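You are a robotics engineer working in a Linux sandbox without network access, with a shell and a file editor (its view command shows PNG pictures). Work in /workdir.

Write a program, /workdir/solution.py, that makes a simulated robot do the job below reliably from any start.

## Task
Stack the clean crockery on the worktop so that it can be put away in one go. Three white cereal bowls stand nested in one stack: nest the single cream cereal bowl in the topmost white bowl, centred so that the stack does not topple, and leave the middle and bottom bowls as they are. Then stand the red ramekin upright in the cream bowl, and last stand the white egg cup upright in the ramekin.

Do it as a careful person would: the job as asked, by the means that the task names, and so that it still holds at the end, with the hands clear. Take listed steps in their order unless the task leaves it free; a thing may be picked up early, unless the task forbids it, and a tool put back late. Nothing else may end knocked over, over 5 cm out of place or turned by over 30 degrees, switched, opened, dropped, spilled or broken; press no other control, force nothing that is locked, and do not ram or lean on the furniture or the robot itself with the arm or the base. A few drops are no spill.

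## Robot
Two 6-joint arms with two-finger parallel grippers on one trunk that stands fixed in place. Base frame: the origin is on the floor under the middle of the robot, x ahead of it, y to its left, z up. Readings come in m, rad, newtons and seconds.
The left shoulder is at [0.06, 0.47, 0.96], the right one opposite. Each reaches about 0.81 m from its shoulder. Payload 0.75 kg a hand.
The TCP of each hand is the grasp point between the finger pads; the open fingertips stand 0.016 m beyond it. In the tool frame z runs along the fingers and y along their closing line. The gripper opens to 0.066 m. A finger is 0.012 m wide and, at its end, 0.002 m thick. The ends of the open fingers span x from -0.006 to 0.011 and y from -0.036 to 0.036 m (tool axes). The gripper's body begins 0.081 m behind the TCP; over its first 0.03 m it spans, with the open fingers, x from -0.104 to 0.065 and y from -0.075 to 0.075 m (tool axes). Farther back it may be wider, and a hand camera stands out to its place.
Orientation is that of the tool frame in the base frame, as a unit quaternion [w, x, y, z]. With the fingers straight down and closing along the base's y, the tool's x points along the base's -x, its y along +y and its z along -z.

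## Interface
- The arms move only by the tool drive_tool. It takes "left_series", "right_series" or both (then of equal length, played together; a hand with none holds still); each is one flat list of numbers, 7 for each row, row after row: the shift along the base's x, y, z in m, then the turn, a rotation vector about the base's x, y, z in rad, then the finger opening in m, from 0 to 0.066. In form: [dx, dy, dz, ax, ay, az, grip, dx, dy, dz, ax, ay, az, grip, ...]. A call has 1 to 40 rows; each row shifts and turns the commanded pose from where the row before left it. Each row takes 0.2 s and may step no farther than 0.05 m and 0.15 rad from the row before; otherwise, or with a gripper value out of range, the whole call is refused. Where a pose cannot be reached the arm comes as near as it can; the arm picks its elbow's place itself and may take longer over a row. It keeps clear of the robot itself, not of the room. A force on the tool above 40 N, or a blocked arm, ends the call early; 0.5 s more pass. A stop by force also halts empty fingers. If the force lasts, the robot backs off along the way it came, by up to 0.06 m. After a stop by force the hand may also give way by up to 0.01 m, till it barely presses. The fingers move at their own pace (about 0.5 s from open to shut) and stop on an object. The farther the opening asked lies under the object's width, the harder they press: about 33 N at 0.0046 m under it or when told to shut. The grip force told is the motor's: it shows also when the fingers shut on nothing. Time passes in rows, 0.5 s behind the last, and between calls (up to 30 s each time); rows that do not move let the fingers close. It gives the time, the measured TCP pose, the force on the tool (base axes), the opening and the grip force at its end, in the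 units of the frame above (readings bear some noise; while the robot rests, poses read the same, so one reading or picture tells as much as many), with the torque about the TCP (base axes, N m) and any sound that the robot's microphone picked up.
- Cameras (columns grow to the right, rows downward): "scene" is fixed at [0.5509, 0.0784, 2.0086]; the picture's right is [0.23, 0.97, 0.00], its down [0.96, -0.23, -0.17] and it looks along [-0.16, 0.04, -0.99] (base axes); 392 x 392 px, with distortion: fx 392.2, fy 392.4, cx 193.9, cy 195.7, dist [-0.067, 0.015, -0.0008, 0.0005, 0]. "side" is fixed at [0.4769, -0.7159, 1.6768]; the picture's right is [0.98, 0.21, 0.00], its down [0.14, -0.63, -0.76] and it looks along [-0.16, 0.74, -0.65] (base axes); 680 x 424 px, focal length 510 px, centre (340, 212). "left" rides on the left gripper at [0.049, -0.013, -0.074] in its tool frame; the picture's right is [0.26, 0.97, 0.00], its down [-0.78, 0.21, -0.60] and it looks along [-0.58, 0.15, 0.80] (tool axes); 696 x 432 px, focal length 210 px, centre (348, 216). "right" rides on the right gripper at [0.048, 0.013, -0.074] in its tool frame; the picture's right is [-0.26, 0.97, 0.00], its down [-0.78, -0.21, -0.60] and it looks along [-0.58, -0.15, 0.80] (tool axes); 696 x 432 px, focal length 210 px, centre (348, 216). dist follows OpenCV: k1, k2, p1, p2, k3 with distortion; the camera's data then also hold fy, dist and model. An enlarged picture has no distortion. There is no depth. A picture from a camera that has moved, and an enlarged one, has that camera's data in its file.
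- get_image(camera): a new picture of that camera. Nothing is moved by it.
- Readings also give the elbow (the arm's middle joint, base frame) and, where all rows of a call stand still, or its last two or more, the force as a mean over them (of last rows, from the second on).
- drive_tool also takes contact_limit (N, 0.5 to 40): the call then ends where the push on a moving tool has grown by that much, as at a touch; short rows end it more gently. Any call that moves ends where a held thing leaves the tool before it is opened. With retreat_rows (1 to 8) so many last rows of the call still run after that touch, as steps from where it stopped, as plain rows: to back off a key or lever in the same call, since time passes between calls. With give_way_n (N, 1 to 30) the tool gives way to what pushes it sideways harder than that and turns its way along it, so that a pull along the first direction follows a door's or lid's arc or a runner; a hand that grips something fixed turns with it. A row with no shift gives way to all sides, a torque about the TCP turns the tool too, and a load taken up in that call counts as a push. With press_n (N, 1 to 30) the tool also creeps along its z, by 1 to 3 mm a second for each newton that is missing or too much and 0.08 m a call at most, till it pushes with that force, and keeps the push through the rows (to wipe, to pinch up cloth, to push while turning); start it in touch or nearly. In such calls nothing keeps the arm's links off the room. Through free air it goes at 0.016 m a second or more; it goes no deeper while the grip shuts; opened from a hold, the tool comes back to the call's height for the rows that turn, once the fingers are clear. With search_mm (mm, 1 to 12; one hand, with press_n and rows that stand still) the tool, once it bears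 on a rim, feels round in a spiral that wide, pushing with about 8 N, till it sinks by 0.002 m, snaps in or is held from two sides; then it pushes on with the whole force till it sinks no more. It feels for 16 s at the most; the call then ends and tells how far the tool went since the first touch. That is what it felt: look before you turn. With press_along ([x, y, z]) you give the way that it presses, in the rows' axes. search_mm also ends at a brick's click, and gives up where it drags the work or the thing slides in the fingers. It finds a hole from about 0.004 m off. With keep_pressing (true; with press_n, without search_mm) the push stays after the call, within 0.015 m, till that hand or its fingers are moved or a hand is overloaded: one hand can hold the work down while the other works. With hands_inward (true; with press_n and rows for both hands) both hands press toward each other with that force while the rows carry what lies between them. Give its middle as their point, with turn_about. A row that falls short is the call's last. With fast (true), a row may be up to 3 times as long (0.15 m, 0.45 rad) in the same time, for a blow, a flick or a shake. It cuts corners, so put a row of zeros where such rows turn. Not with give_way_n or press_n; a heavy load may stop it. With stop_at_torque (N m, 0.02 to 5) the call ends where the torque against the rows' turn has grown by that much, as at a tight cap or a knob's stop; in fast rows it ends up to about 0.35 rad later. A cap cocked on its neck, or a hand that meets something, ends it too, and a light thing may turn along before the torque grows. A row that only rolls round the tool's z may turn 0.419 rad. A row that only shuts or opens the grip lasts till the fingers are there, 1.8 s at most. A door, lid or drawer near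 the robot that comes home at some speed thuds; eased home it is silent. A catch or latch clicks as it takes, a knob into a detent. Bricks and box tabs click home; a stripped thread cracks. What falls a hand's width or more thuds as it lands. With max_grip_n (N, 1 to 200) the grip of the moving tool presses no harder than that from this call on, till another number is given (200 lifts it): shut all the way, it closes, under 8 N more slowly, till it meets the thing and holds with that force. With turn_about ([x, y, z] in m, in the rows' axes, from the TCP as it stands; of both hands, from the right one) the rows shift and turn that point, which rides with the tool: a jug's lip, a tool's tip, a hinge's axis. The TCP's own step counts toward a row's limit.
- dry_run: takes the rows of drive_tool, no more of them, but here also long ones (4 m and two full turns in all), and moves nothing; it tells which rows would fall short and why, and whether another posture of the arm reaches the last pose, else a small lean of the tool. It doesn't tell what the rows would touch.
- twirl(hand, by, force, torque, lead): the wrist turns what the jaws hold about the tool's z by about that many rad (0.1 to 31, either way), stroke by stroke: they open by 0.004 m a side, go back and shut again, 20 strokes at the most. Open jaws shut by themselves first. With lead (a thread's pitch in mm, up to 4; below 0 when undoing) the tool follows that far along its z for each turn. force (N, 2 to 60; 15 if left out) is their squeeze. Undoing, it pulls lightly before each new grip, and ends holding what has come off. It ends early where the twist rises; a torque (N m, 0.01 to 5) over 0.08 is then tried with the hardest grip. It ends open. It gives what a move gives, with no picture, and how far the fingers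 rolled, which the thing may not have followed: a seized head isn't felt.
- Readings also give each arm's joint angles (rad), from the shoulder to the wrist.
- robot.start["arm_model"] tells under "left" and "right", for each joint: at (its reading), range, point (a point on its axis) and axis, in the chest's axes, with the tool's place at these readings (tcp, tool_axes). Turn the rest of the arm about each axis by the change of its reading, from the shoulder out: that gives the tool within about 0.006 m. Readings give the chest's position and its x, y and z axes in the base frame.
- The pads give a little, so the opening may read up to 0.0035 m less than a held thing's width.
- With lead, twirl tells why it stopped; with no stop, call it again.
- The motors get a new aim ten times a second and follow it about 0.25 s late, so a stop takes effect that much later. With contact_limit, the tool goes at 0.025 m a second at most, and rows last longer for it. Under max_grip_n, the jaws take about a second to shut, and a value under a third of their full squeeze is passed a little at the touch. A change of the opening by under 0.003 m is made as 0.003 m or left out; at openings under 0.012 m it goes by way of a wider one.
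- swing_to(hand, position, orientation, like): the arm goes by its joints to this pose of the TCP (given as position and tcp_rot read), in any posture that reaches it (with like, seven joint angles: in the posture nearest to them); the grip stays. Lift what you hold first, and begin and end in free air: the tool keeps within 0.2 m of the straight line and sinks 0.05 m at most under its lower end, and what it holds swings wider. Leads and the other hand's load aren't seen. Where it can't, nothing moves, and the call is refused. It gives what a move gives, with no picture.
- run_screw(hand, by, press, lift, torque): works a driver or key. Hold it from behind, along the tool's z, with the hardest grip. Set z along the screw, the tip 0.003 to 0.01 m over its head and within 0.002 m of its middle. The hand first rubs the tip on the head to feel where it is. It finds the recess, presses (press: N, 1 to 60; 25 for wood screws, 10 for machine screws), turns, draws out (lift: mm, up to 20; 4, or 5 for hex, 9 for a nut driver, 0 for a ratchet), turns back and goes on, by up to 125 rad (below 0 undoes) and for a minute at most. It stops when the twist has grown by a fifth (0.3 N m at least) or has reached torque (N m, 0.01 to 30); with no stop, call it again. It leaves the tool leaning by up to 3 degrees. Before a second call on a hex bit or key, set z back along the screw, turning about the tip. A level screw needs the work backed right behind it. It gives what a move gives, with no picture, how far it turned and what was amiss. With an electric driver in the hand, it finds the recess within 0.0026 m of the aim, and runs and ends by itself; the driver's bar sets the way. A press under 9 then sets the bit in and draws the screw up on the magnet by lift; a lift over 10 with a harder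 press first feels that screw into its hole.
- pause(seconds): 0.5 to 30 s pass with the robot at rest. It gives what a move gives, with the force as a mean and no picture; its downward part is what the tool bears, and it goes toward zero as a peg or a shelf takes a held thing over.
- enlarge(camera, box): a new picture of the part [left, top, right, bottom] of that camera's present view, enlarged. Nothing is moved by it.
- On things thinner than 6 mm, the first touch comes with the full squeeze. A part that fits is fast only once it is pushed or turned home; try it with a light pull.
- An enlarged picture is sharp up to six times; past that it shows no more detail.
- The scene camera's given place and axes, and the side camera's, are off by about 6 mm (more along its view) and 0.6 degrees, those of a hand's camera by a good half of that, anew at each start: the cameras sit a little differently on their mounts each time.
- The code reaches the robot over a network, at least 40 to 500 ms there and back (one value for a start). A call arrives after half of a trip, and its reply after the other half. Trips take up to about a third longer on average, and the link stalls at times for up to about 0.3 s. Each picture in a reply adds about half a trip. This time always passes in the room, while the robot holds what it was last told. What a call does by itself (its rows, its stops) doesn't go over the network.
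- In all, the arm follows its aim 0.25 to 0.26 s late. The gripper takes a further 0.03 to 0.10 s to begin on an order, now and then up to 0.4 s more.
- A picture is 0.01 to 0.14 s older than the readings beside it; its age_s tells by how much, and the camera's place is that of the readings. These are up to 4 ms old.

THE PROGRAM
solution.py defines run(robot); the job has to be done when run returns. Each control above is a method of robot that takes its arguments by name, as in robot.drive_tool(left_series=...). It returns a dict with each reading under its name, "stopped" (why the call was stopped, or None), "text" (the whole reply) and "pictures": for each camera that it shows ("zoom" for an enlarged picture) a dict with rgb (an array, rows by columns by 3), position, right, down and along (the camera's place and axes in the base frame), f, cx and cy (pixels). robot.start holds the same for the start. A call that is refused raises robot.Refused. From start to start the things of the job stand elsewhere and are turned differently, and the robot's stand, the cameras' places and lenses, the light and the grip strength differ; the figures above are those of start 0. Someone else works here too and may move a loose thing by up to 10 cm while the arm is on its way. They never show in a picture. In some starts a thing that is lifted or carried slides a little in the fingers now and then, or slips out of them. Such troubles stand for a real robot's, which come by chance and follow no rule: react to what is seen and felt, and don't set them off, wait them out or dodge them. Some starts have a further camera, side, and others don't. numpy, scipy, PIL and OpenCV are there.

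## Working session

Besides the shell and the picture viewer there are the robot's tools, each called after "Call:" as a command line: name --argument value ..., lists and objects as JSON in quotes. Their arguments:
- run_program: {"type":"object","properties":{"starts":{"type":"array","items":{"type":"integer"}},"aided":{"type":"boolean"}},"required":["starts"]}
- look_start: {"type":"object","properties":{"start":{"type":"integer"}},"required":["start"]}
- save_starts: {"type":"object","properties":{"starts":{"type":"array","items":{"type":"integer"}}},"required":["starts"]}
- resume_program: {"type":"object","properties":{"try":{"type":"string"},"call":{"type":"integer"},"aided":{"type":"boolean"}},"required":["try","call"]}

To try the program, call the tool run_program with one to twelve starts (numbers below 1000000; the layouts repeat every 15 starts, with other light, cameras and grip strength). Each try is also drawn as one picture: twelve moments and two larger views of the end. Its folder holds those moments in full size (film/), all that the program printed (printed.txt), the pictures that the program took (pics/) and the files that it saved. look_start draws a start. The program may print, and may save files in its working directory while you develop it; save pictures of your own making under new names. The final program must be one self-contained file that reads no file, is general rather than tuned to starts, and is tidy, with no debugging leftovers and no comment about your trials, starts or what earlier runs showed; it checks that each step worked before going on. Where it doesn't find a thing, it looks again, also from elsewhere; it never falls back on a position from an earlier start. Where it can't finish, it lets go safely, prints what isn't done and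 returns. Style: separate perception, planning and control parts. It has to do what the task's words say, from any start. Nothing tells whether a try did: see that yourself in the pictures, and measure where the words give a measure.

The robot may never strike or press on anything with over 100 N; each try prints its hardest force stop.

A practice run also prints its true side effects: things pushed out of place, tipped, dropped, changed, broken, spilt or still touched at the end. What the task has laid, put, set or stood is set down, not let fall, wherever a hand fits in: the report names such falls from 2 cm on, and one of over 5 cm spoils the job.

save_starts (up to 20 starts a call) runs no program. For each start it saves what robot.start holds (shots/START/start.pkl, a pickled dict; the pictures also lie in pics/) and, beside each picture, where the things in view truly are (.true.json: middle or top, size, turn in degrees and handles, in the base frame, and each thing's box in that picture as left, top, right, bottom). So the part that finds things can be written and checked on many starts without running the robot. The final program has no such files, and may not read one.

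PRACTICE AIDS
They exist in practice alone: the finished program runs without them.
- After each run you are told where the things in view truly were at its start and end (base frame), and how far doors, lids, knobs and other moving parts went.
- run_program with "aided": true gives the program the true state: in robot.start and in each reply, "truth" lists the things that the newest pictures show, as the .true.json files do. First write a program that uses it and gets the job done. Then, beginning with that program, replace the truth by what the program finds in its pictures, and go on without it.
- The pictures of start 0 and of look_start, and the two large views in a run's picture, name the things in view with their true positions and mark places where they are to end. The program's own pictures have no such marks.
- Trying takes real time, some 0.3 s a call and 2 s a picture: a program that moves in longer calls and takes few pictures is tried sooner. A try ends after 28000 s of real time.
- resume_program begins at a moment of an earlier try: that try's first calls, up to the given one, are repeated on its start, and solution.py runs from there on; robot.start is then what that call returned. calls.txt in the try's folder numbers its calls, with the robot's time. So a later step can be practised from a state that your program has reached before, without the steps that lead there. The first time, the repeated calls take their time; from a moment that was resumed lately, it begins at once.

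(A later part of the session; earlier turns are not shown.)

View /workdir/pics/all_scene.png

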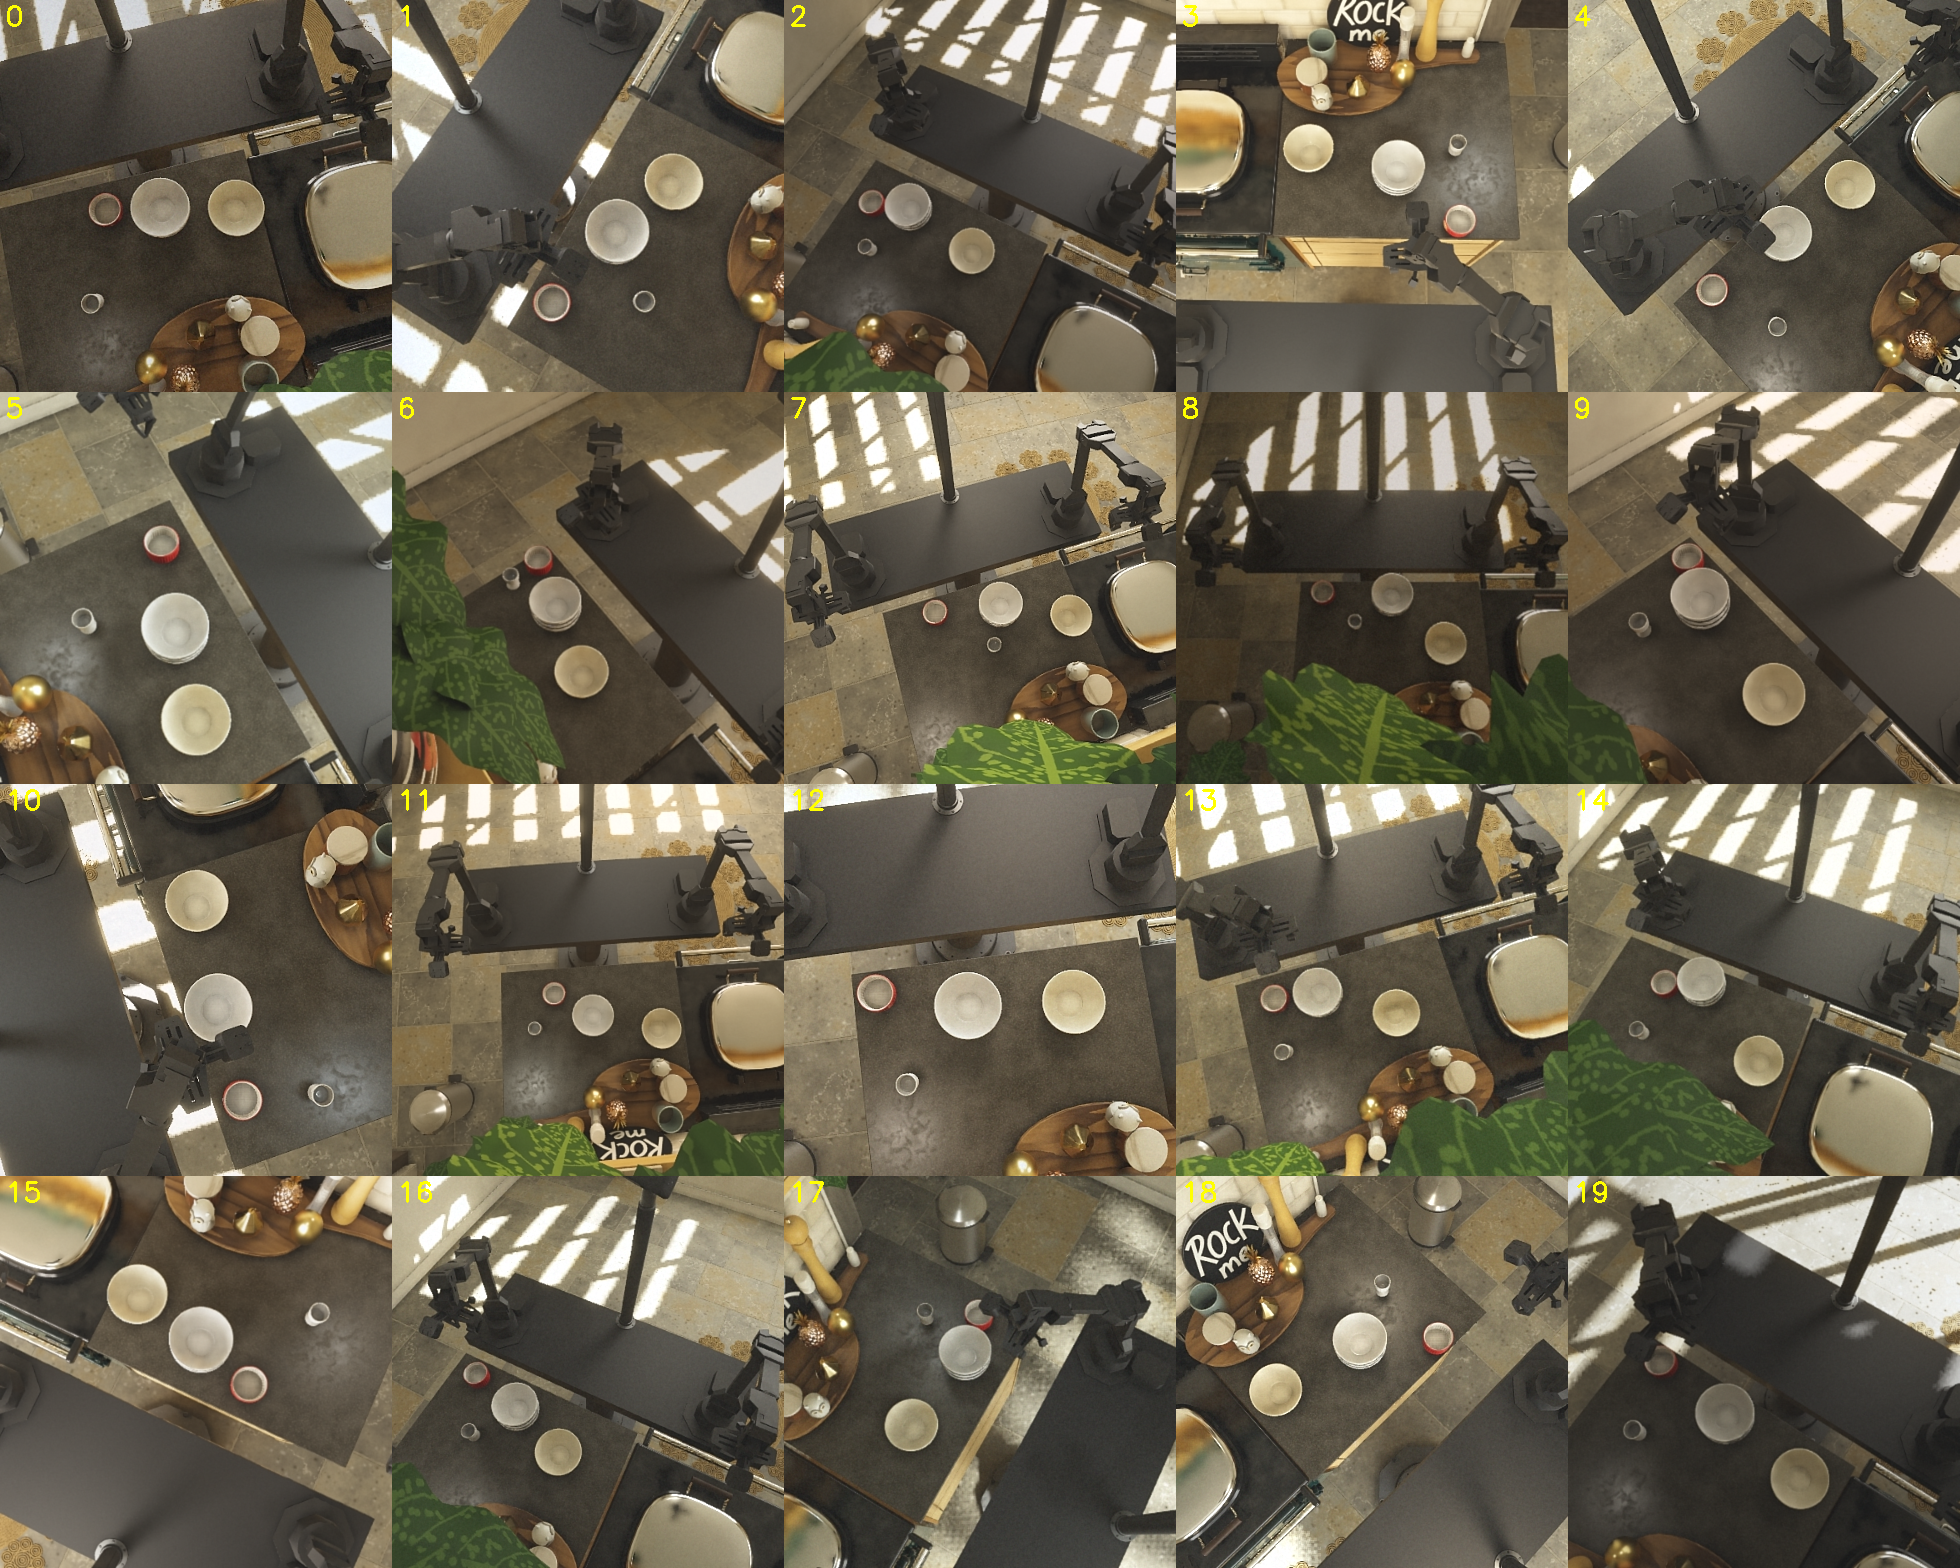

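View /workdir/pics/all_side.png

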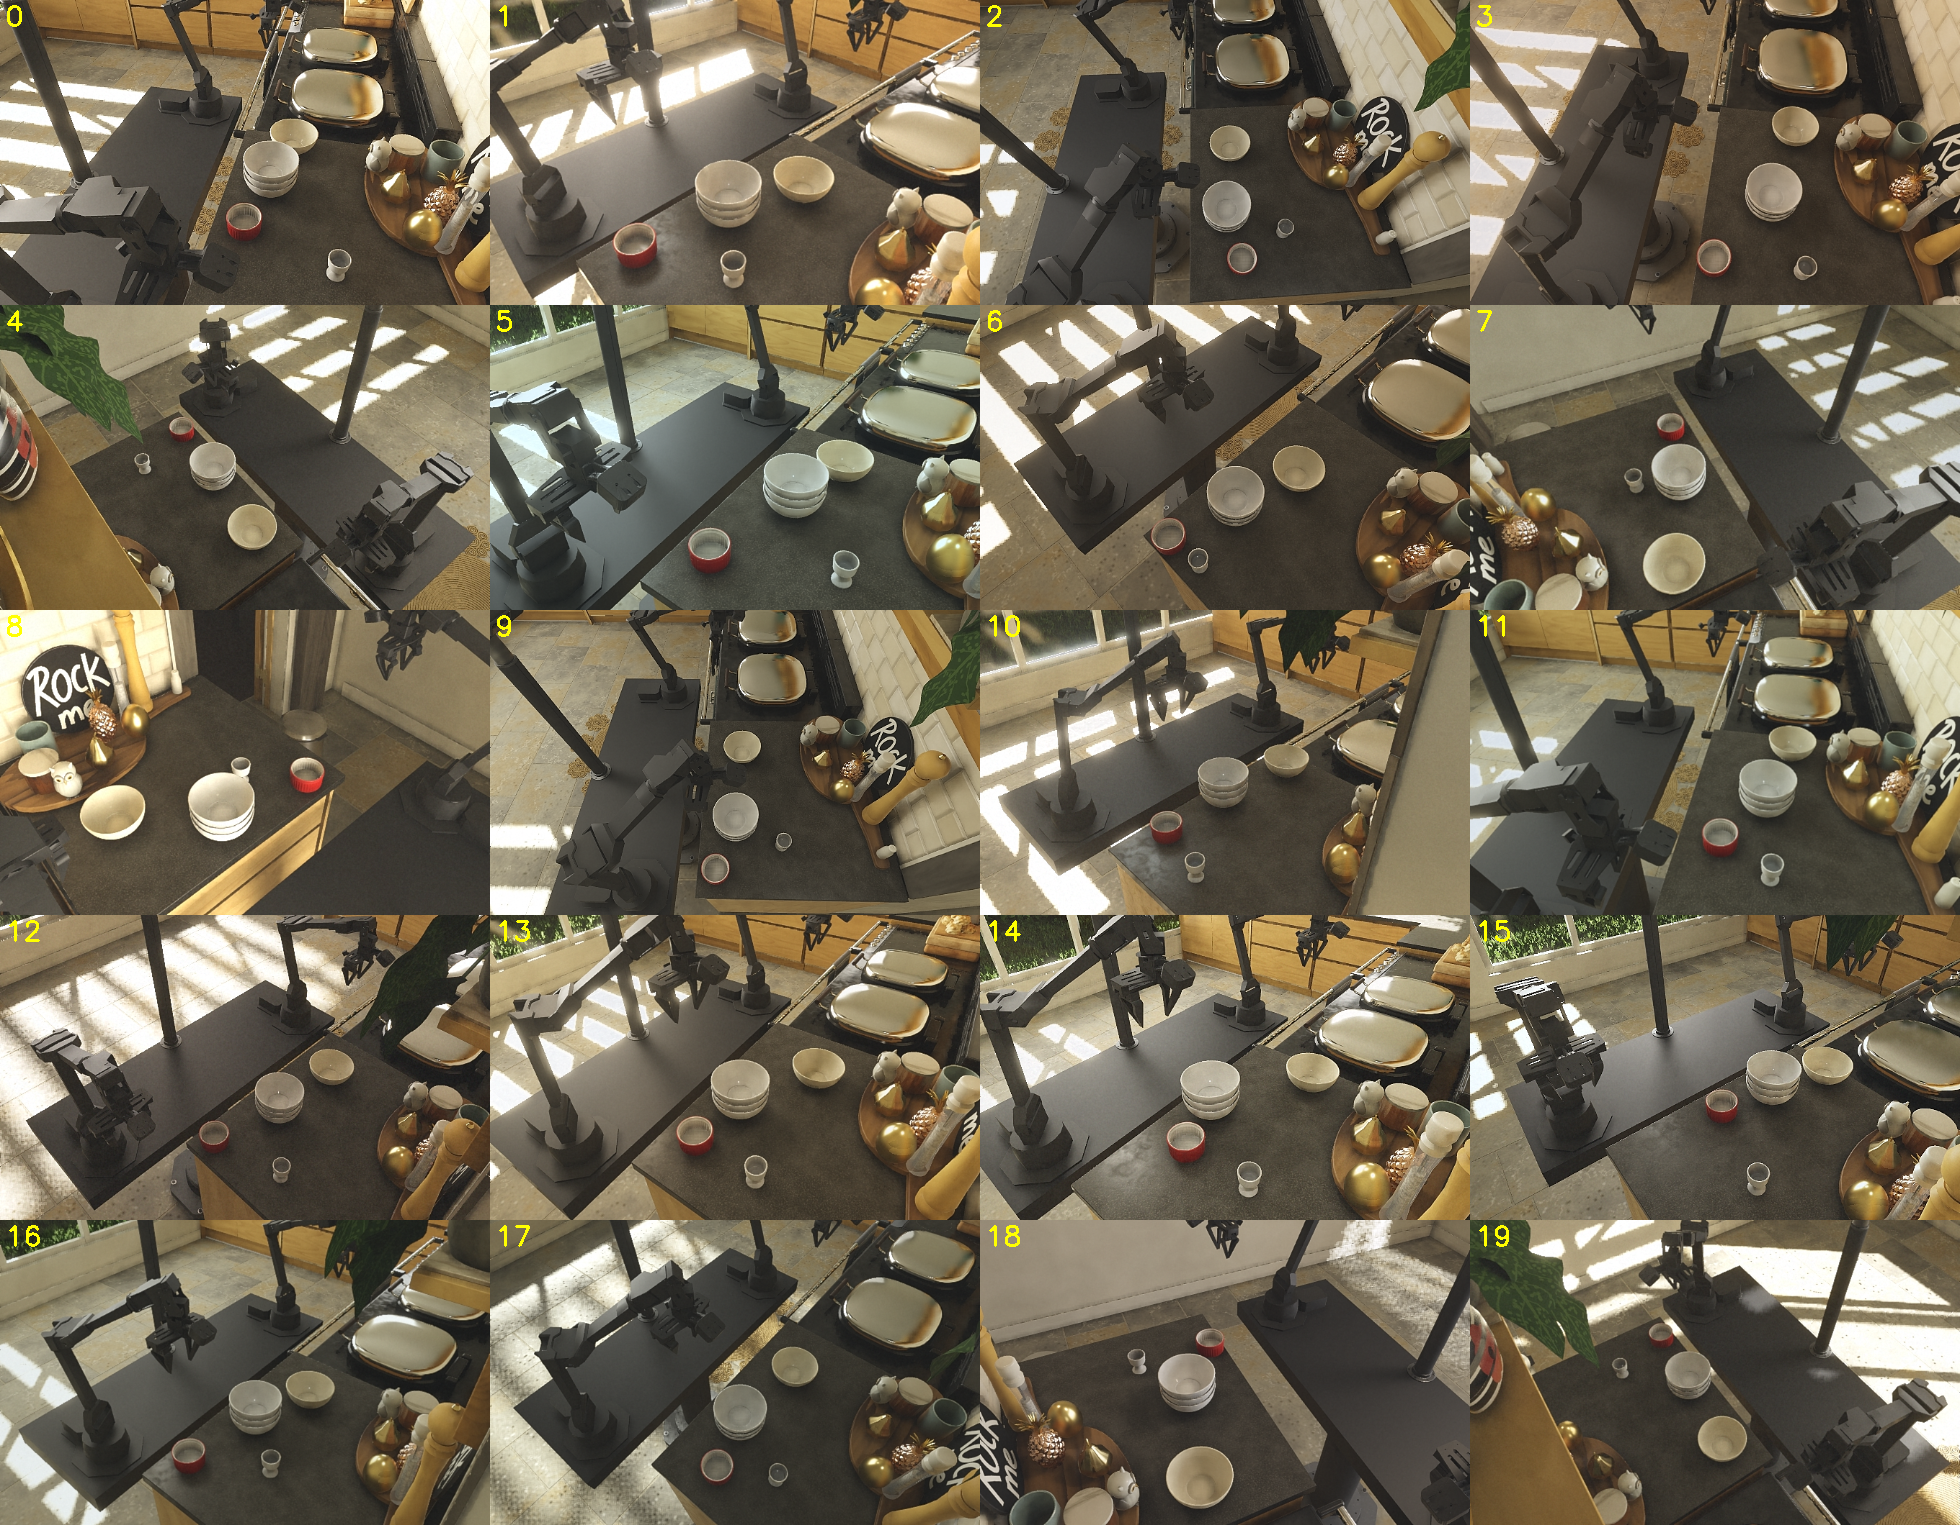

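```bash
cd /workdir; mkdir -p dev; cat > solution.py <<'E'
import numpy as np, pickle, time
from scipy.spatial.transform import Rotation as Rot
LOG=[]
def pose(r,h):
    q=r[h+'_tcp_rot']; return np.array(r[h+'_position']), Rot.from_quat([q[1],q[2],q[3],q[0]])
def run(robot):
    r=robot.start
    print([k for k in r], [m for m in dir(robot) if not m.startswith('_')])
    T={t['name']+('_top' if 'top' in t else ''):t for t in r['truth']} if isinstance(r['truth'],list) else r['truth']
    print(T)
    def show(tag,r):
        print(tag, {k:v for k,v in r.items() if k.startswith('right') or k in('time','stopped')}, list(r['pictures']))
        LOG.append((tag,r))
    r=robot.drive_tool(right_series=[0,0,0,0,0,0,0.066]); show('still',r); print(r['text'])
    r=robot.drive_tool(right_series=[0,0,0,0,0,0,0.066]); show('still',r)
    r=robot.drive_tool(right_series=[0.01,0.04,-0.005,0,0,0,0.066]*5); show('move',r)
    r=robot.drive_tool(right_series=[0,0,0,0,0,0,0.066]); show('still',r)
    r=robot.drive_tool(right_series=[0,0,0,0,0,0,0.066]); show('still',r)
    for k in range(6):
        r=robot.drive_tool(right_series=[0,0.002,0,0,0,0,0.066]); show('y+2',r)
    for k in range(6):
        r=robot.drive_tool(right_series=[0,0,0.002,0,0,0,0.066]); show('z+2',r)
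    for k in range(6):
        r=robot.drive_tool(right_series=[0,0,-0.002,0,0,0,0.066]); show('z-2',r)
    r=robot.get_image(camera='right'); show('img',r); print(r['text'])
    r=robot.enlarge(camera='scene',box=[60,150,200,290]); show('enl',r); print(r['text']); print({k:(v if k!='rgb' else v.shape) for k,v in r['pictures']['zoom'].items()})
    r=robot.enlarge(camera='side',box=[200,100,440,340]); show('enl',r); print({k:(v if k!='rgb' else v.shape) for k,v in r['pictures']['zoom'].items()})
    r=robot.dry_run(right_series=[0.3,0.3,0,0,0,0,0.066]); print(r)
    r=robot.drive_tool(right_series=[0,0,0,0,0,0,0.0]); show('shut',r)
    r=robot.get_image(camera='right'); show('img',r)
    pickle.dump(LOG,open('log.pkl','wb'))
E
```

```text
(no output)
```

Call:
run_program --starts '[0]' --aided true

```text
start 0: the program ran to its end; ended at 20 s after 29 calls; force stops 0; side effects: none; picture: runs/002_start0/film.png
truly, at the start (base frame, m): cereal bowl middle [0.433, 0.213, 0.944], turned -107.0 degrees; cereal bowl top [0.39, 0.02, 0.967], turned -90.0 degrees; ramekin middle [0.35, -0.132, 0.933], turned -156.0 degrees; bowl top [0.433, 0.213, 0.918], turned -107.0 degrees; egg cup middle [0.585, -0.216, 0.941], turned 155.0 degrees; ramekin top [0.35, -0.132, 0.918], turned -156.0 degrees; right hotplate lid middle [0.567, 0.575, 0.904], turned to -0.0 degrees (shut 0.0, open 88.0)
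truly, at the end (base frame, m): cereal bowl middle [0.433, 0.213, 0.944], turned -107.0 degrees; cereal bowl top [0.39, 0.02, 0.967], turned -90.0 degrees; ramekin middle [0.35, -0.132, 0.933], turned -156.0 degrees; bowl top [0.433, 0.213, 0.918], turned -107.0 degrees; egg cup middle [0.585, -0.216, 0.941], turned 155.0 degrees; ramekin top [0.35, -0.132, 0.918], turned -156.0 degrees; cereal bowl middle [0.39, 0.02, 0.993], turned -90.0 degrees; cereal bowl middle [0.39, 0.02, 0.969], turned -90.0 degrees; cereal bowl middle [0.39, 0.02, 0.944], turned -90.0 degrees; right hotplate lid middle [0.567, 0.575, 0.904], turned to -0.0 degrees (shut 0.0, open 88.0)
truly, parts that move: right hotplate lid turns from 0 (shut) to 88 (open) degrees: -0 at the start, -0 to -0 on the way, -0 at the end
one} ['zoom']
{'position': array([ 0.4769, -0.7159,  1.6768]), 'right': array([0.9767, 0.2148, 0.    ]), 'down': array([ 0.1391, -0.6325, -0.7619]), 'along': array([-0.1637,  0.7442, -0.6476]), 'f': 900.9, 'cx': 375.3, 'cy': 197.9, 'age_s': 0.023, 'rgb': (424, 680, 3)}
{'stopped': None, 'text': 'right hand would fall short: row 1 (row 1: joint 5 at its end (1 is at the shoulder); short by 0.306 m and 0.0 rad; no clear posture reaches the last pose from here)', 'right hand would fall short': 'row 1 (row 1: joint 5 at its end (1 is at the shoulder); short by 0.306 m and 0.0 rad; no clear posture reaches the last pose from here)', 'truth': [{'name': 'cereal bowl', 'centre': [0.433, 0.213, 0.944], 'size': [0.15, 0.148, 0.068], 'yaw': -107.0, 'tilt': 0, 'foot_top_z': [0.91, 0.978]}, {'name': 'cereal bowl', 'top': [0.39, 0.02, 0.967], 'size': [0.054, 0.054], 'yaw': -90.0}, {'name': 'ramekin', 'centre': [0.35, -0.132, 0.933], 'size': [0.09, 0.088, 0.046], 'yaw': -156.0, 'tilt': 0, 'foot_top_z':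 [0.91, 0.956]}, {'name': 'bowl', 'top': [0.433, 0.213, 0.918], 'size': [0.054, 0.054], 'yaw': -107.0}, {'name': 'egg cup', 'centre': [0.585, -0.216, 0.941], 'size': [0.05, 0.05, 0.062], 'yaw': 155.0, 'tilt': 0, 'foot_top_z': [0.91, 0.972]}, {'name': 'ramekin', 'top': [0.35, -0.132, 0.918], 'size': [0.058, 0.058], 'yaw': -156.0}, {'name': 'cereal bowl', 'centre': [0.39, 0.02, 0.993], 'size': [0.15, 0.148, 0.068], 'yaw': -90.0, 'tilt': 0, 'foot_top_z': [0.959, 1.027]}, {'name': 'cereal bowl', 'centre': [0.39, 0.02, 0.969], 'size': [0.15, 0.148, 0.068], 'yaw': -90.0, 'tilt': 0, 'foot_top_z': [0.935, 1.003]}, {'name': 'cereal bowl', 'centre': [0.39, 0.02, 0.944], 'size': [0.15, 0.148, 0.068], 'yaw': -90.0, 'tilt': 0, 'foot_top_z': [0.91, 0.978]}, {'name': 'right hotplate lid', 'centre': [0.567, 0.575, 0.904], 'handles': [[0.333, 0.575, 0.91]], 'moves': 'turns', 'axis': [0.0, 1.0, 0.0], 'pivot': [0.775, 0.575, 0.896], 'now': -0.0, 'shut_open': [0.0, 88.0]}], 'pictures': {}}
shut {'stopped': None, 'time': 20.0, 'right_position': [0.3504, -0.2568, 1.1331], 'right_tcp_rot': [-0.003, -0.002, 1.0, -0.004], 'right_ft_force': [2.7, 2.2, 4.7], 'right_mean force': [3.52, 2.53, 5.46], 'right_wrist_torque': [0.0, 0.1, 0.02], 'right_finger_gap': 0.0, 'right_finger_force': 26.1, 'right_joint angles': [0.635, 0.042, 0.0, 1.274, -0.003, 1.836, 0.63], 'right_elbow': [0.118, -0.4272, 1.2572], "right joints allow a turn about the tool's z of": [2.269, -3.665]} []
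img {'stopped': None} ['right']
```

```bash
cd /workdir; ls runs runs/002_start0 runs/002_start0/*/; cut -c1-420 runs/002_start0/printed.txt | head -75; cat runs/002_start0/calls.txt | head -5
```

```text
runs:
002_start0

runs/002_start0:
calls.txt
film
film.png
log.pkl
pics
printed.txt
solution.py

runs/002_start0/film/:
00_0s.png
01_0s.png
02_5s.png
03_5s.png
04_5s.png
05_11s.png
06_11s.png
07_16s.png
08_16s.png
09_16s.png
10_20s.png
11_20s.png

runs/002_start0/pics/:
000_left.json
000_left.png
000_right.json
000_right.png
000_scene.json
000_scene.png
000_side.json
000_side.png
027_right.json
027_right.png
028_zoom.json
028_zoom.png
029_zoom.json
029_zoom.png
032_right.json
032_right.png
['stopped', 'text', 'time', 'left_position', 'left_tcp_rot', 'left_ft_force', 'left_wrist_torque', 'left_finger_gap', 'left_finger_force', 'left_joint angles', 'left_elbow', 'right_position', 'right_tcp_rot', 'right_ft_force', 'right_wrist_torque', 'right_finger_gap', 'right_finger_force', 'right_joint angles', 'right_elbow', 'chest position', 'chest axes', 'truth', 'pictures', 'arm_model'] ['Refused', 'start']
{'cereal bowl': {'name': 'cereal bowl', 'centre': [0.433, 0.213, 0.944], 'size': [0.15, 0.148, 0.068], 'yaw': -107.0, 'tilt': 0, 'foot_top_z': [0.91, 0.978]}, 'cereal bowl_top': {'name': 'cereal bowl', 'top': [0.39, 0.02, 0.967], 'size': [0.054, 0.054], 'yaw': -90.0}, 'ramekin': {'name': 'ramekin', 'centre': [0.35, -0.132, 0.933], 'size': [0.09, 0.088, 0.046], 'yaw': -156.0, 'tilt': 0, 'foot_top_z': [0.91, 0.956]}, '
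still {'stopped': None, 'time': 0.8, 'right_position': [0.3004, -0.4705, 1.1585], 'right_tcp_rot': [-0.003, -0.001, 1.0, -0.001], 'right_ft_force': [-1.5, -1.1, -1.4], 'right_mean force': [-1.07, -1.14, -1.94], 'right_wrist_torque': [0.08, -0.34, 0.04], 'right_finger_gap': 0.0661, 'right_finger_force': 0.1, 'right_joint angles': [0.0, -0.335, 0.0, 1.583, -0.002, 1.901, -0.002], 'right_elbow': [0.017, -0.4699, 1.2631]
time: 0.8
left_position: [0.3006, 0.4703, 1.1582]
left_tcp_rot: [-0.003, 0.001, 1.0, 0.0]
left_ft_force: [-1.7, -1.5, -1.8]
left_mean force: [-0.67, -0.93, -1.53]
left_wrist_torque: [0.07, -0.36, 0.02]
left_finger_gap: 0.0661
left_finger_force: 0.0
left_joint angles: [-0.002, -0.337, 0.0, 1.585, 0.0, 1.899, -0.005]
left_elbow: [0.017, 0.4699, 1.263]
right_position: [0.3004, -0.4705, 1.1585]
right_tcp_rot: [-0.003, -0.001, 1.0, -0.001]
right_ft_force: [-1.5, -1.1, -1.4]
right_mean force: [-1.07, -1.14, -1.94]
right_wrist_torque: [0.08, -0.34, 0.04]
right_finger_gap: 0.0661
right_finger_force: 0.1
right_joint angles: [0.0, -0.335, 0.0, 1.583, -0.002, 1.901, -0.002]
right_elbow: [0.017, -0.4699, 1.2631]
right joints allow a turn about the tool's z of: [2.967, -2.967]
chest position: [-0.0001, 0.0, 0.9601]
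chest axes: [[1.0, 0.0, 0.0], [0.0, 1.0, 0.0], [0.0, 0.0, 1.0]]
still {'stopped': None, 'time': 1.6, 'right_position': [0.3004, -0.4705, 1.1585], 'right_tcp_rot': [-0.003, -0.001, 1.0, -0.001], 'right_ft_force': [-0.5, -2.2, -2.1], 'right_mean force': [-1.02, -1.38, -2.18], 'right_wrist_torque': [0.09, -0.32, 0.05], 'right_finger_gap': 0.0661, 'right_finger_force': 0.1, 'right_joint angles': [0.0, -0.335, 0.0, 1.583, -0.002, 1.901, -0.002], 'right_elbow': [0.017, -0.4699, 1.2631]
move {'stopped': None, 'time': 3.1, 'right_position': [0.3462, -0.2715, 1.1337], 'right_tcp_rot': [-0.004, -0.002, 1.0, -0.005], 'right_ft_force': [-9.7, -6.4, -9.4], 'right_wrist_torque': [-0.19, 0.35, 0.03], 'right_finger_gap': 0.0661, 'right_finger_force': 0.0, 'right_joint angles': [0.607, 0.0, 0.0, 1.323, -0.003, 1.831, 0.604], 'right_elbow': [0.1087, -0.436, 1.2599], "right joints allow a turn about the tool's 
still {'stopped': None, 'time': 3.9, 'right_position': [0.3467, -0.2704, 1.1339], 'right_tcp_rot': [-0.004, -0.002, 1.0, -0.004], 'right_ft_force': [-10.5, -9.1, -8.9], 'right_mean force': [-9.97, -8.55, -8.5], 'right_wrist_torque': [-0.06, 0.22, 0.05], 'right_finger_gap': 0.0661, 'right_finger_force': 0.0, 'right_joint angles': [0.611, 0.003, 0.0, 1.318, -0.003, 1.831, 0.606], 'right_elbow': [0.11, -0.4349, 1.26], "
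still {'stopped': None, 'time': 4.7, 'right_position': [0.3468, -0.2703, 1.134], 'right_tcp_rot': [-0.004, -0.002, 1.0, -0.004], 'right_ft_force': [-9.3, -8.4, -7.6], 'right_mean force': [-9.35, -7.92, -8.09], 'right_wrist_torque': [-0.05, 0.27, 0.01], 'right_finger_gap': 0.0661, 'right_finger_force': 0.0, 'right_joint angles': [0.611, 0.003, 0.0, 1.318, -0.003, 1.831, 0.606], 'right_elbow': [0.11, -0.4349, 1.26], "r
y+2 {'stopped': None, 'time': 5.5, 'right_position': [0.3473, -0.2689, 1.1329], 'right_tcp_rot': [-0.004, -0.002, 1.0, -0.005], 'right_ft_force': [-9.2, -7.9, -8.3], 'right_wrist_torque': [-0.2, 0.4, 0.03], 'right_finger_gap': 0.0661, 'right_finger_force': 0.1, 'right_joint angles': [0.613, 0.009, 0.0, 1.316, -0.003, 1.831, 0.607], 'right_elbow': [0.1109, -0.434, 1.2592], "right joints allow a turn about the tool's z
y+2 {'stopped': None, 'time': 6.2, 'right_position': [0.3482, -0.2671, 1.1328], 'right_tcp_rot': [-0.004, -0.002, 1.0, -0.004], 'right_ft_force': [-10.2, -8.7, -9.2], 'right_wrist_torque': [-0.1, 0.27, 0.06], 'right_finger_gap': 0.0661, 'right_finger_force': 0.0, 'right_joint angles': [0.616, 0.014, 0.0, 1.309, -0.003, 1.829, 0.611], 'right_elbow': [0.1121, -0.433, 1.2591], "right joints allow a turn about the tool's
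y+2 {'stopped': None, 'time': 7.0, 'right_position': [0.3478, -0.2651, 1.1326], 'right_tcp_rot': [-0.004, -0.002, 1.0, -0.004], 'right_ft_force': [-9.6, -8.3, -8.4], 'right_wrist_torque': [-0.12, 0.27, 0.09], 'right_finger_gap': 0.0661, 'right_finger_force': 0.0, 'right_joint angles': [0.621, 0.017, 0.0, 1.306, -0.003, 1.829, 0.616], 'right_elbow': [0.1131, -0.4319, 1.2589], "right joints allow a turn about the tool'
y+2 {'stopped': None, 'time': 7.8, 'right_position': [0.3489, -0.2632, 1.1325], 'right_tcp_rot': [-0.004, -0.002, 1.0, -0.004], 'right_ft_force': [-9.9, -8.1, -9.9], 'right_wrist_torque': [-0.03, 0.21, 0.04], 'right_finger_gap': 0.0661, 'right_finger_force': 0.2, 'right_joint angles': [0.623, 0.023, 0.0, 1.3, -0.003, 1.829, 0.618], 'right_elbow': [0.1138, -0.4309, 1.2591], "right joints allow a turn about the tool's 
y+2 {'stopped': None, 'time': 8.5, 'right_position': [0.3494, -0.2623, 1.1322], 'right_tcp_rot': [-0.004, -0.002, 1.0, -0.004], 'right_ft_force': [-10.0, -9.8, -9.0], 'right_wrist_torque': [0.02, 0.18, 0.01], 'right_finger_gap': 0.0661, 'right_finger_force': 0.0, 'right_joint angles': [0.625, 0.026, 0.0, 1.297, -0.003, 1.829, 0.62], 'right_elbow': [0.1152, -0.4298, 1.2581], "right joints allow a turn about the tool's
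y+2 {'stopped': None, 'time': 9.3, 'right_position': [0.35, -0.2595, 1.1329], 'right_tcp_rot': [-0.002, -0.002, 1.0, -0.004], 'right_ft_force': [-10.4, -8.4, -10.0], 'right_wrist_torque': [0.2, -0.11, 0.06], 'right_finger_gap': 0.0661, 'right_finger_force': 0.0, 'right_joint angles': [0.63, 0.031, 0.0, 1.288, -0.003, 1.829, 0.625], 'right_elbow': [0.116, -0.4289, 1.258], "right joints allow a turn about the tool's z 
z+2 {'stopped': None, 'time': 10.1, 'right_position': [0.3497, -0.2597, 1.1344], 'right_tcp_rot': [-0.001, -0.002, 1.0, -0.003], 'right_ft_force': [-10.4, -8.8, -11.0], 'right_wrist_torque': [0.31, -0.28, 0.03], 'right_finger_gap': 0.0661, 'right_finger_force': 0.1, 'right_joint angles': [0.63, 0.031, 0.0, 1.281, -0.003, 1.834, 0.625], 'right_elbow': [0.116, -0.4289, 1.258], "right joints allow a turn about the tool'
z+2 {'stopped': None, 'time': 10.8, 'right_position': [0.3491, -0.2596, 1.1362], 'right_tcp_rot': [-0.001, -0.002, 1.0, -0.003], 'right_ft_force': [-10.2, -8.2, -11.8], 'right_wrist_torque': [0.31, -0.29, 0.03], 'right_finger_gap': 0.0661, 'right_finger_force': 0.1, 'right_joint angles': [0.632, 0.031, 0.0, 1.276, -0.003, 1.84, 0.627], 'right_elbow': [0.116, -0.4289, 1.258], "right joints allow a turn about the tool'
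z+2 {'stopped': None, 'time': 11.6, 'right_position': [0.3494, -0.2593, 1.139], 'right_tcp_rot': [0.0, -0.002, 1.0, -0.003], 'right_ft_force': [-10.4, -8.1, -10.4], 'right_wrist_torque': [0.29, -0.26, 0.08], 'right_finger_gap': 0.0661, 'right_finger_force': 0.1, 'right_joint angles': [0.632, 0.035, 0.0, 1.262, -0.003, 1.85, 0.627], 'right_elbow': [0.116, -0.4289, 1.258], "right joints allow a turn about the tool's z 
z+2 {'stopped': None, 'time': 12.4, 'right_position': [0.3489, -0.2592, 1.141], 'right_tcp_rot': [0.0, -0.002, 1.0, -0.003], 'right_ft_force': [-10.3, -8.8, -11.1], 'right_wrist_torque': [0.28, -0.27, 0.03], 'right_finger_gap': 0.0661, 'right_finger_force': 0.0, 'right_joint angles': [0.634, 0.035, 0.0, 1.255, -0.003, 1.855, 0.628], 'right_elbow': [0.1169, -0.429, 1.258], "right joints allow a turn about the tool's z
z+2 {'stopped': None, 'time': 13.2, 'right_position': [0.3488, -0.259, 1.1432], 'right_tcp_rot': [-0.001, -0.002, 1.0, -0.003], 'right_ft_force': [-11.2, -9.0, -11.6], 'right_wrist_torque': [0.32, -0.28, 0.07], 'right_finger_gap': 0.0661, 'right_finger_force': 0.0, 'right_joint angles': [0.634, 0.038, 0.0, 1.244, -0.003, 1.864, 0.628], 'right_elbow': [0.1169, -0.4279, 1.2581], "right joints allow a turn about the too
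z+2 {'stopped': None, 'time': 13.9, 'right_position': [0.3484, -0.2589, 1.1449], 'right_tcp_rot': [-0.001, -0.002, 1.0, -0.004], 'right_ft_force': [-9.7, -7.5, -11.2], 'right_wrist_torque': [0.29, -0.26, 0.03], 'right_finger_gap': 0.0661, 'right_finger_force': 0.0, 'right_joint angles': [0.634, 0.04, 0.0, 1.236, -0.003, 1.871, 0.63], 'right_elbow': [0.1171, -0.4279, 1.2569], "right joints allow a turn about the tool'
z-2 {'stopped': None, 'time': 14.7, 'right_position': [0.3483, -0.2585, 1.1448], 'right_tcp_rot': [-0.001, -0.002, 1.0, -0.004], 'right_ft_force': [-4.7, -4.7, -1.8], 'right_wrist_torque': [-0.15, 0.33, 0.07], 'right_finger_gap': 0.0661, 'right_finger_force': 0.0, 'right_joint angles': [0.635, 0.04, 0.0, 1.236, -0.003, 1.871, 0.63], 'right_elbow': [0.1181, -0.4279, 1.2571], "right joints allow a turn about the tool's
z-2 {'stopped': None, 'time': 15.4, 'right_position': [0.3493, -0.2575, 1.1444], 'right_tcp_rot': [0.001, -0.002, 1.0, -0.002], 'right_ft_force': [1.1, -0.2, 6.5], 'right_wrist_torque': [-0.2, 0.34, 0.05], 'right_finger_gap': 0.0661, 'right_finger_force': 0.1, 'right_joint angles': [0.635, 0.042, 0.0, 1.236, -0.003, 1.866, 0.63], 'right_elbow': [0.118, -0.4272, 1.2572], "right joints allow a turn about the tool's z o
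z-2 {'stopped': None, 'time': 16.2, 'right_position': [0.3497, -0.2573, 1.1414], 'right_tcp_rot': [0.0, -0.002, 1.0, -0.003], 'right_ft_force': [3.1, 2.7, 7.5], 'right_wrist_torque': [-0.16, 0.39, 0.02], 'right_finger_gap': 0.0661, 'right_finger_force': 0.1, 'right_joint angles': [0.635, 0.042, 0.0, 1.246, -0.003, 1.857, 0.63], 'right_elbow': [0.118, -0.4272, 1.2572], "right joints allow a turn about the tool's z of"
z-2 {'stopped': None, 'time': 17.0, 'right_position': [0.3502, -0.2568, 1.1387], 'right_tcp_rot': [0.0, -0.002, 1.0, -0.003], 'right_ft_force': [3.3, 1.8, 7.5], 'right_wrist_torque': [-0.16, 0.38, 0.03], 'right_finger_gap': 0.0661, 'right_finger_force': 0.0, 'right_joint angles': [0.635, 0.042, 0.0, 1.255, -0.003, 1.85, 0.63], 'right_elbow': [0.118, -0.4272, 1.2572], "right joints allow a turn about the tool's z of":
z-2 {'stopped': None, 'time': 17.7, 'right_position': [0.3503, -0.2569, 1.1364], 'right_tcp_rot': [-0.002, -0.002, 1.0, -0.004], 'right_ft_force': [3.7, 3.1, 8.2], 'right_wrist_torque': [-0.19, 0.39, 0.0], 'right_finger_gap': 0.0661, 'right_finger_force': 0.1, 'right_joint angles': [0.635, 0.042, 0.0, 1.264, -0.003, 1.845, 0.63], 'right_elbow': [0.118, -0.4272, 1.2572], "right joints allow a turn about the tool's z o
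z-2 {'stopped': None, 'time': 18.5, 'right_position': [0.3504, -0.2568, 1.1334], 'right_tcp_rot': [-0.003, -0.002, 1.0, -0.004], 'right_ft_force': [3.4, 4.2, 8.5], 'right_wrist_torque': [-0.2, 0.37, 0.0], 'right_finger_gap': 0.0661, 'right_finger_force': 0.0, 'right_joint angles': [0.635, 0.042, 0.0, 1.274, -0.003, 1.836, 0.63], 'right_elbow': [0.118, -0.4272, 1.2572], "right joints allow a turn about the tool's z of
img {'stopped': None} ['right']
taken
enl {'stopped': None} ['zoom']
2.77 times; it has an f, cx and cy of its own
{'position': array([0.5509, 0.0784, 2.0086]), 'right': array([0.2348, 0.9721, 0.    ]), 'down': array([ 0.9586, -0.2315, -0.1658]), 'along': array([-0.1611,  0.0389, -0.9862]), 'f': 1085.5, 'cx': 375.0, 'cy': 127.5, 'age_s': 0.032, 'rgb': (392, 392, 3)}
enl {'stopped': None} ['zoom']
{'position': array([ 0.4769, -0.7159,  1.6768]), 'right': array([0.9767, 0.2148, 0.    ]), 'down': array([ 0.1391, -0.6325, -0.7619]), 'along': array([-0.1637,  0.7442, -0.6476]), 'f': 900.9, 'cx': 375.3, 'cy': 197.9, 'age_s': 0.023, 'rgb': (424, 680, 3)}
{'stopped': None, 'text': 'right hand would fall short: row 1 (row 1: joint 5 at its end (1 is at the shoulder); short by 0.306 m and 0.0 rad; no clear posture reaches the last pose from here)', 'right hand would fall short': 'row 1 (row 1: joint 5 at its end (1 is at the shoulder); short by 0.306 m and 0.0 rad; no clear posture reaches the last pose from here)', 'truth': [{'name': 'cereal bowl', 'centre': [0.433, 0.
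shut {'stopped': None, 'time': 20.0, 'right_position': [0.3504, -0.2568, 1.1331], 'right_tcp_rot': [-0.003, -0.002, 1.0, -0.004], 'right_ft_force': [2.7, 2.2, 4.7], 'right_mean force': [3.52, 2.53, 5.46], 'right_wrist_torque': [0.0, 0.1, 0.02], 'right_finger_gap': 0.0, 'right_finger_force': 26.1, 'right_joint angles': [0.635, 0.042, 0.0, 1.274, -0.003, 1.836, 0.63], 'right_elbow': [0.118, -0.4272, 1.2572], "right joi
img {'stopped': None} ['right']
1 0.8 s drive_tool
2 1.6 s drive_tool
3 3.1 s drive_tool
4 3.9 s drive_tool
5 4.7 s drive_tool
```

```bash
cd /workdir/runs/002_start0/pics; python3 -c "
import cv2,numpy as np
a=cv2.imread('027_right.png');b=cv2.imread('032_right.png');c=cv2.imread('028_zoom.png');d=cv2.imread('029_zoom.png')
P=lambda x:cv2.copyMakeBorder(x,0,432-x.shape[0],0,696-x.shape[1],0)
cv2.imwrite('/workdir/pics/v.png',np.vstack([np.hstack([a,b]),np.hstack([P(c),P(d)])]))"
```

```text
(no output)
```

View /workdir/pics/v.png

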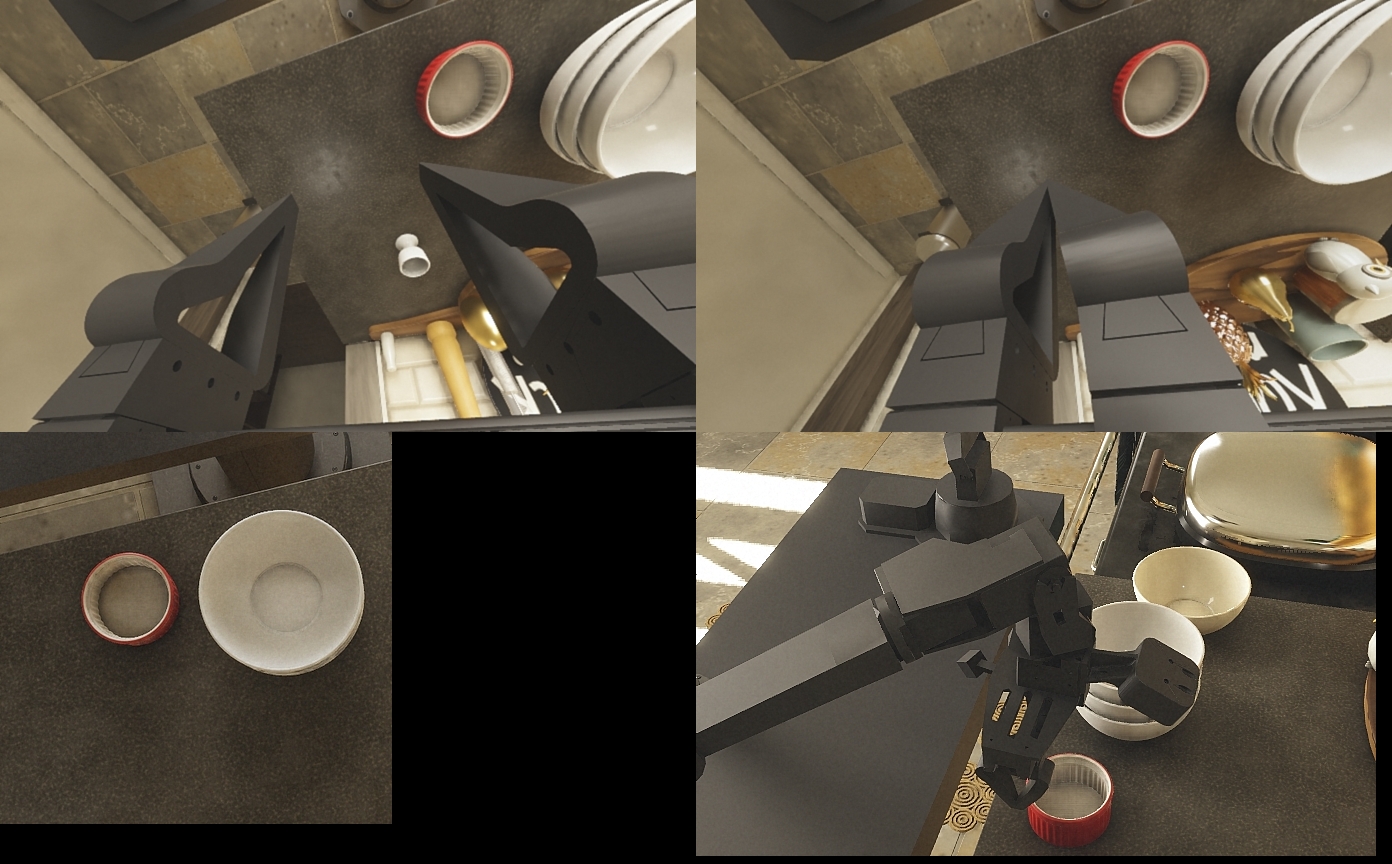

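```bash
cd /workdir; cat > dev/base.py <<'E'
import numpy as np, pickle, time
from scipy.spatial.transform import Rotation as Rot
def rv(v): return Rot.from_rotvec(v).as_matrix()
def pose(r,h):
    q=r[h+'_tcp_rot']; return np.array(r[h+'_position']), Rot.from_quat([q[1],q[2],q[3],q[0]]).as_matrix()
DOWN=np.diag([-1.,1,-1])
def ori(az,lean=0,roll=0):
    return rv([0,0,az])@rv([0,-lean,0])@DOWN@rv([0,0,roll])
class Rec:
    def __init__(s,robot): s.r=robot; s.log=[('start',{},s.strip(robot.start))]; s.start=robot.start; s.Refused=robot.Refused
    def strip(s,r):
        r=dict(r); r.pop('text',None); return r
    def __getattr__(s,n):
        def f(**k):
            r=getattr(s.r,n)(**k); s.log.append((n,k,s.strip(r))); return r
        return f
    def save(s): pickle.dump(s.log,open('log.pkl','wb'))
class Arm:
    def __init__(s,robot,h):
        s.robot=robot; s.h=h; s.p,s.R=pose(robot.start,h); s.g=0.066; s.r=robot.start
    def go(s,p=None,R=None,g=None,step=0.03,**k):
        p=s.p if p is None else np.array(p,float); R=s.R if R is None else R
        if g is not None: s.g=g
        d=p-s.p; w=Rot.from_matrix(R@s.R.T).as_rotvec()
        n=int(max(1,np.ceil(np.linalg.norm(d)/step),np.ceil(np.linalg.norm(w)/0.12)))
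        rows=[*(d/n),*(w/n),s.g]*n+[0]*6+[s.g]
        s.r=s.robot.drive_tool(**{s.h+'_series':[float(x) for x in rows]},**k); s.p,s.R=p,R
        pm,Rm=pose(s.r,s.h)
        print(s.h,'go',p.round(3),'err mm',((pm-p)*1e3).round(1),'deg',np.degrees(Rot.from_matrix(Rm@R.T).as_rotvec()).round(1),s.r['stopped'],'F',s.r[s.h+'_ft_force'],'gap',s.r[s.h+'_finger_gap'],s.r[s.h+'_finger_force'])
        return s.r
def proj(c,P):
    d=np.asarray(P)-c['position']; x=d@c['right']/(d@c['along']); y=d@c['down']/(d@c['along'])
    return np.stack([c['cx']+c['f']*x,c['cy']+c['f']*y],-1)
def zoom(robot,cam,P,rad):
    c=robot.start['pictures'][cam]; u=proj(c,P); r=rad*c['f']/((np.asarray(P)-c['position'])@c['along'])
    H,W=c['rgb'].shape[:2]
    return robot.enlarge(camera=cam,box=[int(max(0,u[0]-r)),int(max(0,u[1]-r)),int(min(W,u[0]+r)),int(min(H,u[1]+r))])
def truth(r):
    T={}
    for t in r['truth']:
        if t['name']=='cereal bowl' and 'top' in t: T['stack']=np.array(t['top'][:2]+[0.959])
        elif 'foot_top_z' in t and t['name'] not in T: T[t['name']]=np.array(t['centre'][:2]+[t['foot_top_z'][0]])
    return T
E
cat dev/base.py > solution.py; cat >> solution.py <<'E'
def run(robot):
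    robot=Rec(robot); T=truth(robot.start); print(T)
    for k in T:
        zoom(robot,'side',T[k]+[0,0,0.02],0.1 if k in('stack','cereal bowl') else 0.06)
    A=Arm(robot,'right'); B=Arm(robot,'left')
    # fingers
    A.go([0.36,-0.30,1.10],ori(0.5))
    for g in (0.066,0.04,0.02,0.0):
        A.go(g=g); A.go(); robot.get_image(camera='right')
        B.go(g=g); B.go(); robot.get_image(camera='left')
    A.go(g=0.03);B.go(g=0.066)
    for roll in (-1.2,-0.4,0.4,1.2):
        A.go([0.42,-0.25,1.10],ori(0.5,0.0,roll)); zoom(robot,'side',A.p+[0,0,0.05],0.13)
    A.go(g=0.066)
    # views of things
    S=np.array([0.06,-0.47])
    for k,back,up in (('ramekin',0.04,0.08),('egg cup',0.0,0.09),('stack',0.08,0.13)):
        d=T[k][:2]-S; az=np.arctan2(d[1],d[0]); u=np.array([np.cos(az),np.sin(az),0])
        for lean,roll in ((0.3,0),(0.7,0),(0.4,1.57),(0.4,-1.57)):
            A.go(T[k]-back*u+[0,0,up+0.04],ori(az,lean,roll)); robot.get_image(camera='right')
    A.go([0.3,-0.35,1.18],ori(0.5,0.3))
    S=np.array([0.06,0.47])
    for k,back,up in (('cereal bowl',0.07,0.08),('stack',0.08,0.13)):
        d=T[k][:2]-S; az=np.arctan2(d[1],d[0]); u=np.array([np.cos(az),np.sin(az),0])
        for lean,roll in ((0.3,0),(0.7,0),(0.4,1.57),(0.4,-1.57)):
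            B.go(T[k]-back*u+[0,0,up+0.04],ori(az,lean,roll)); robot.get_image(camera='left')
    robot.save()
E
```

```text
(no output)
```

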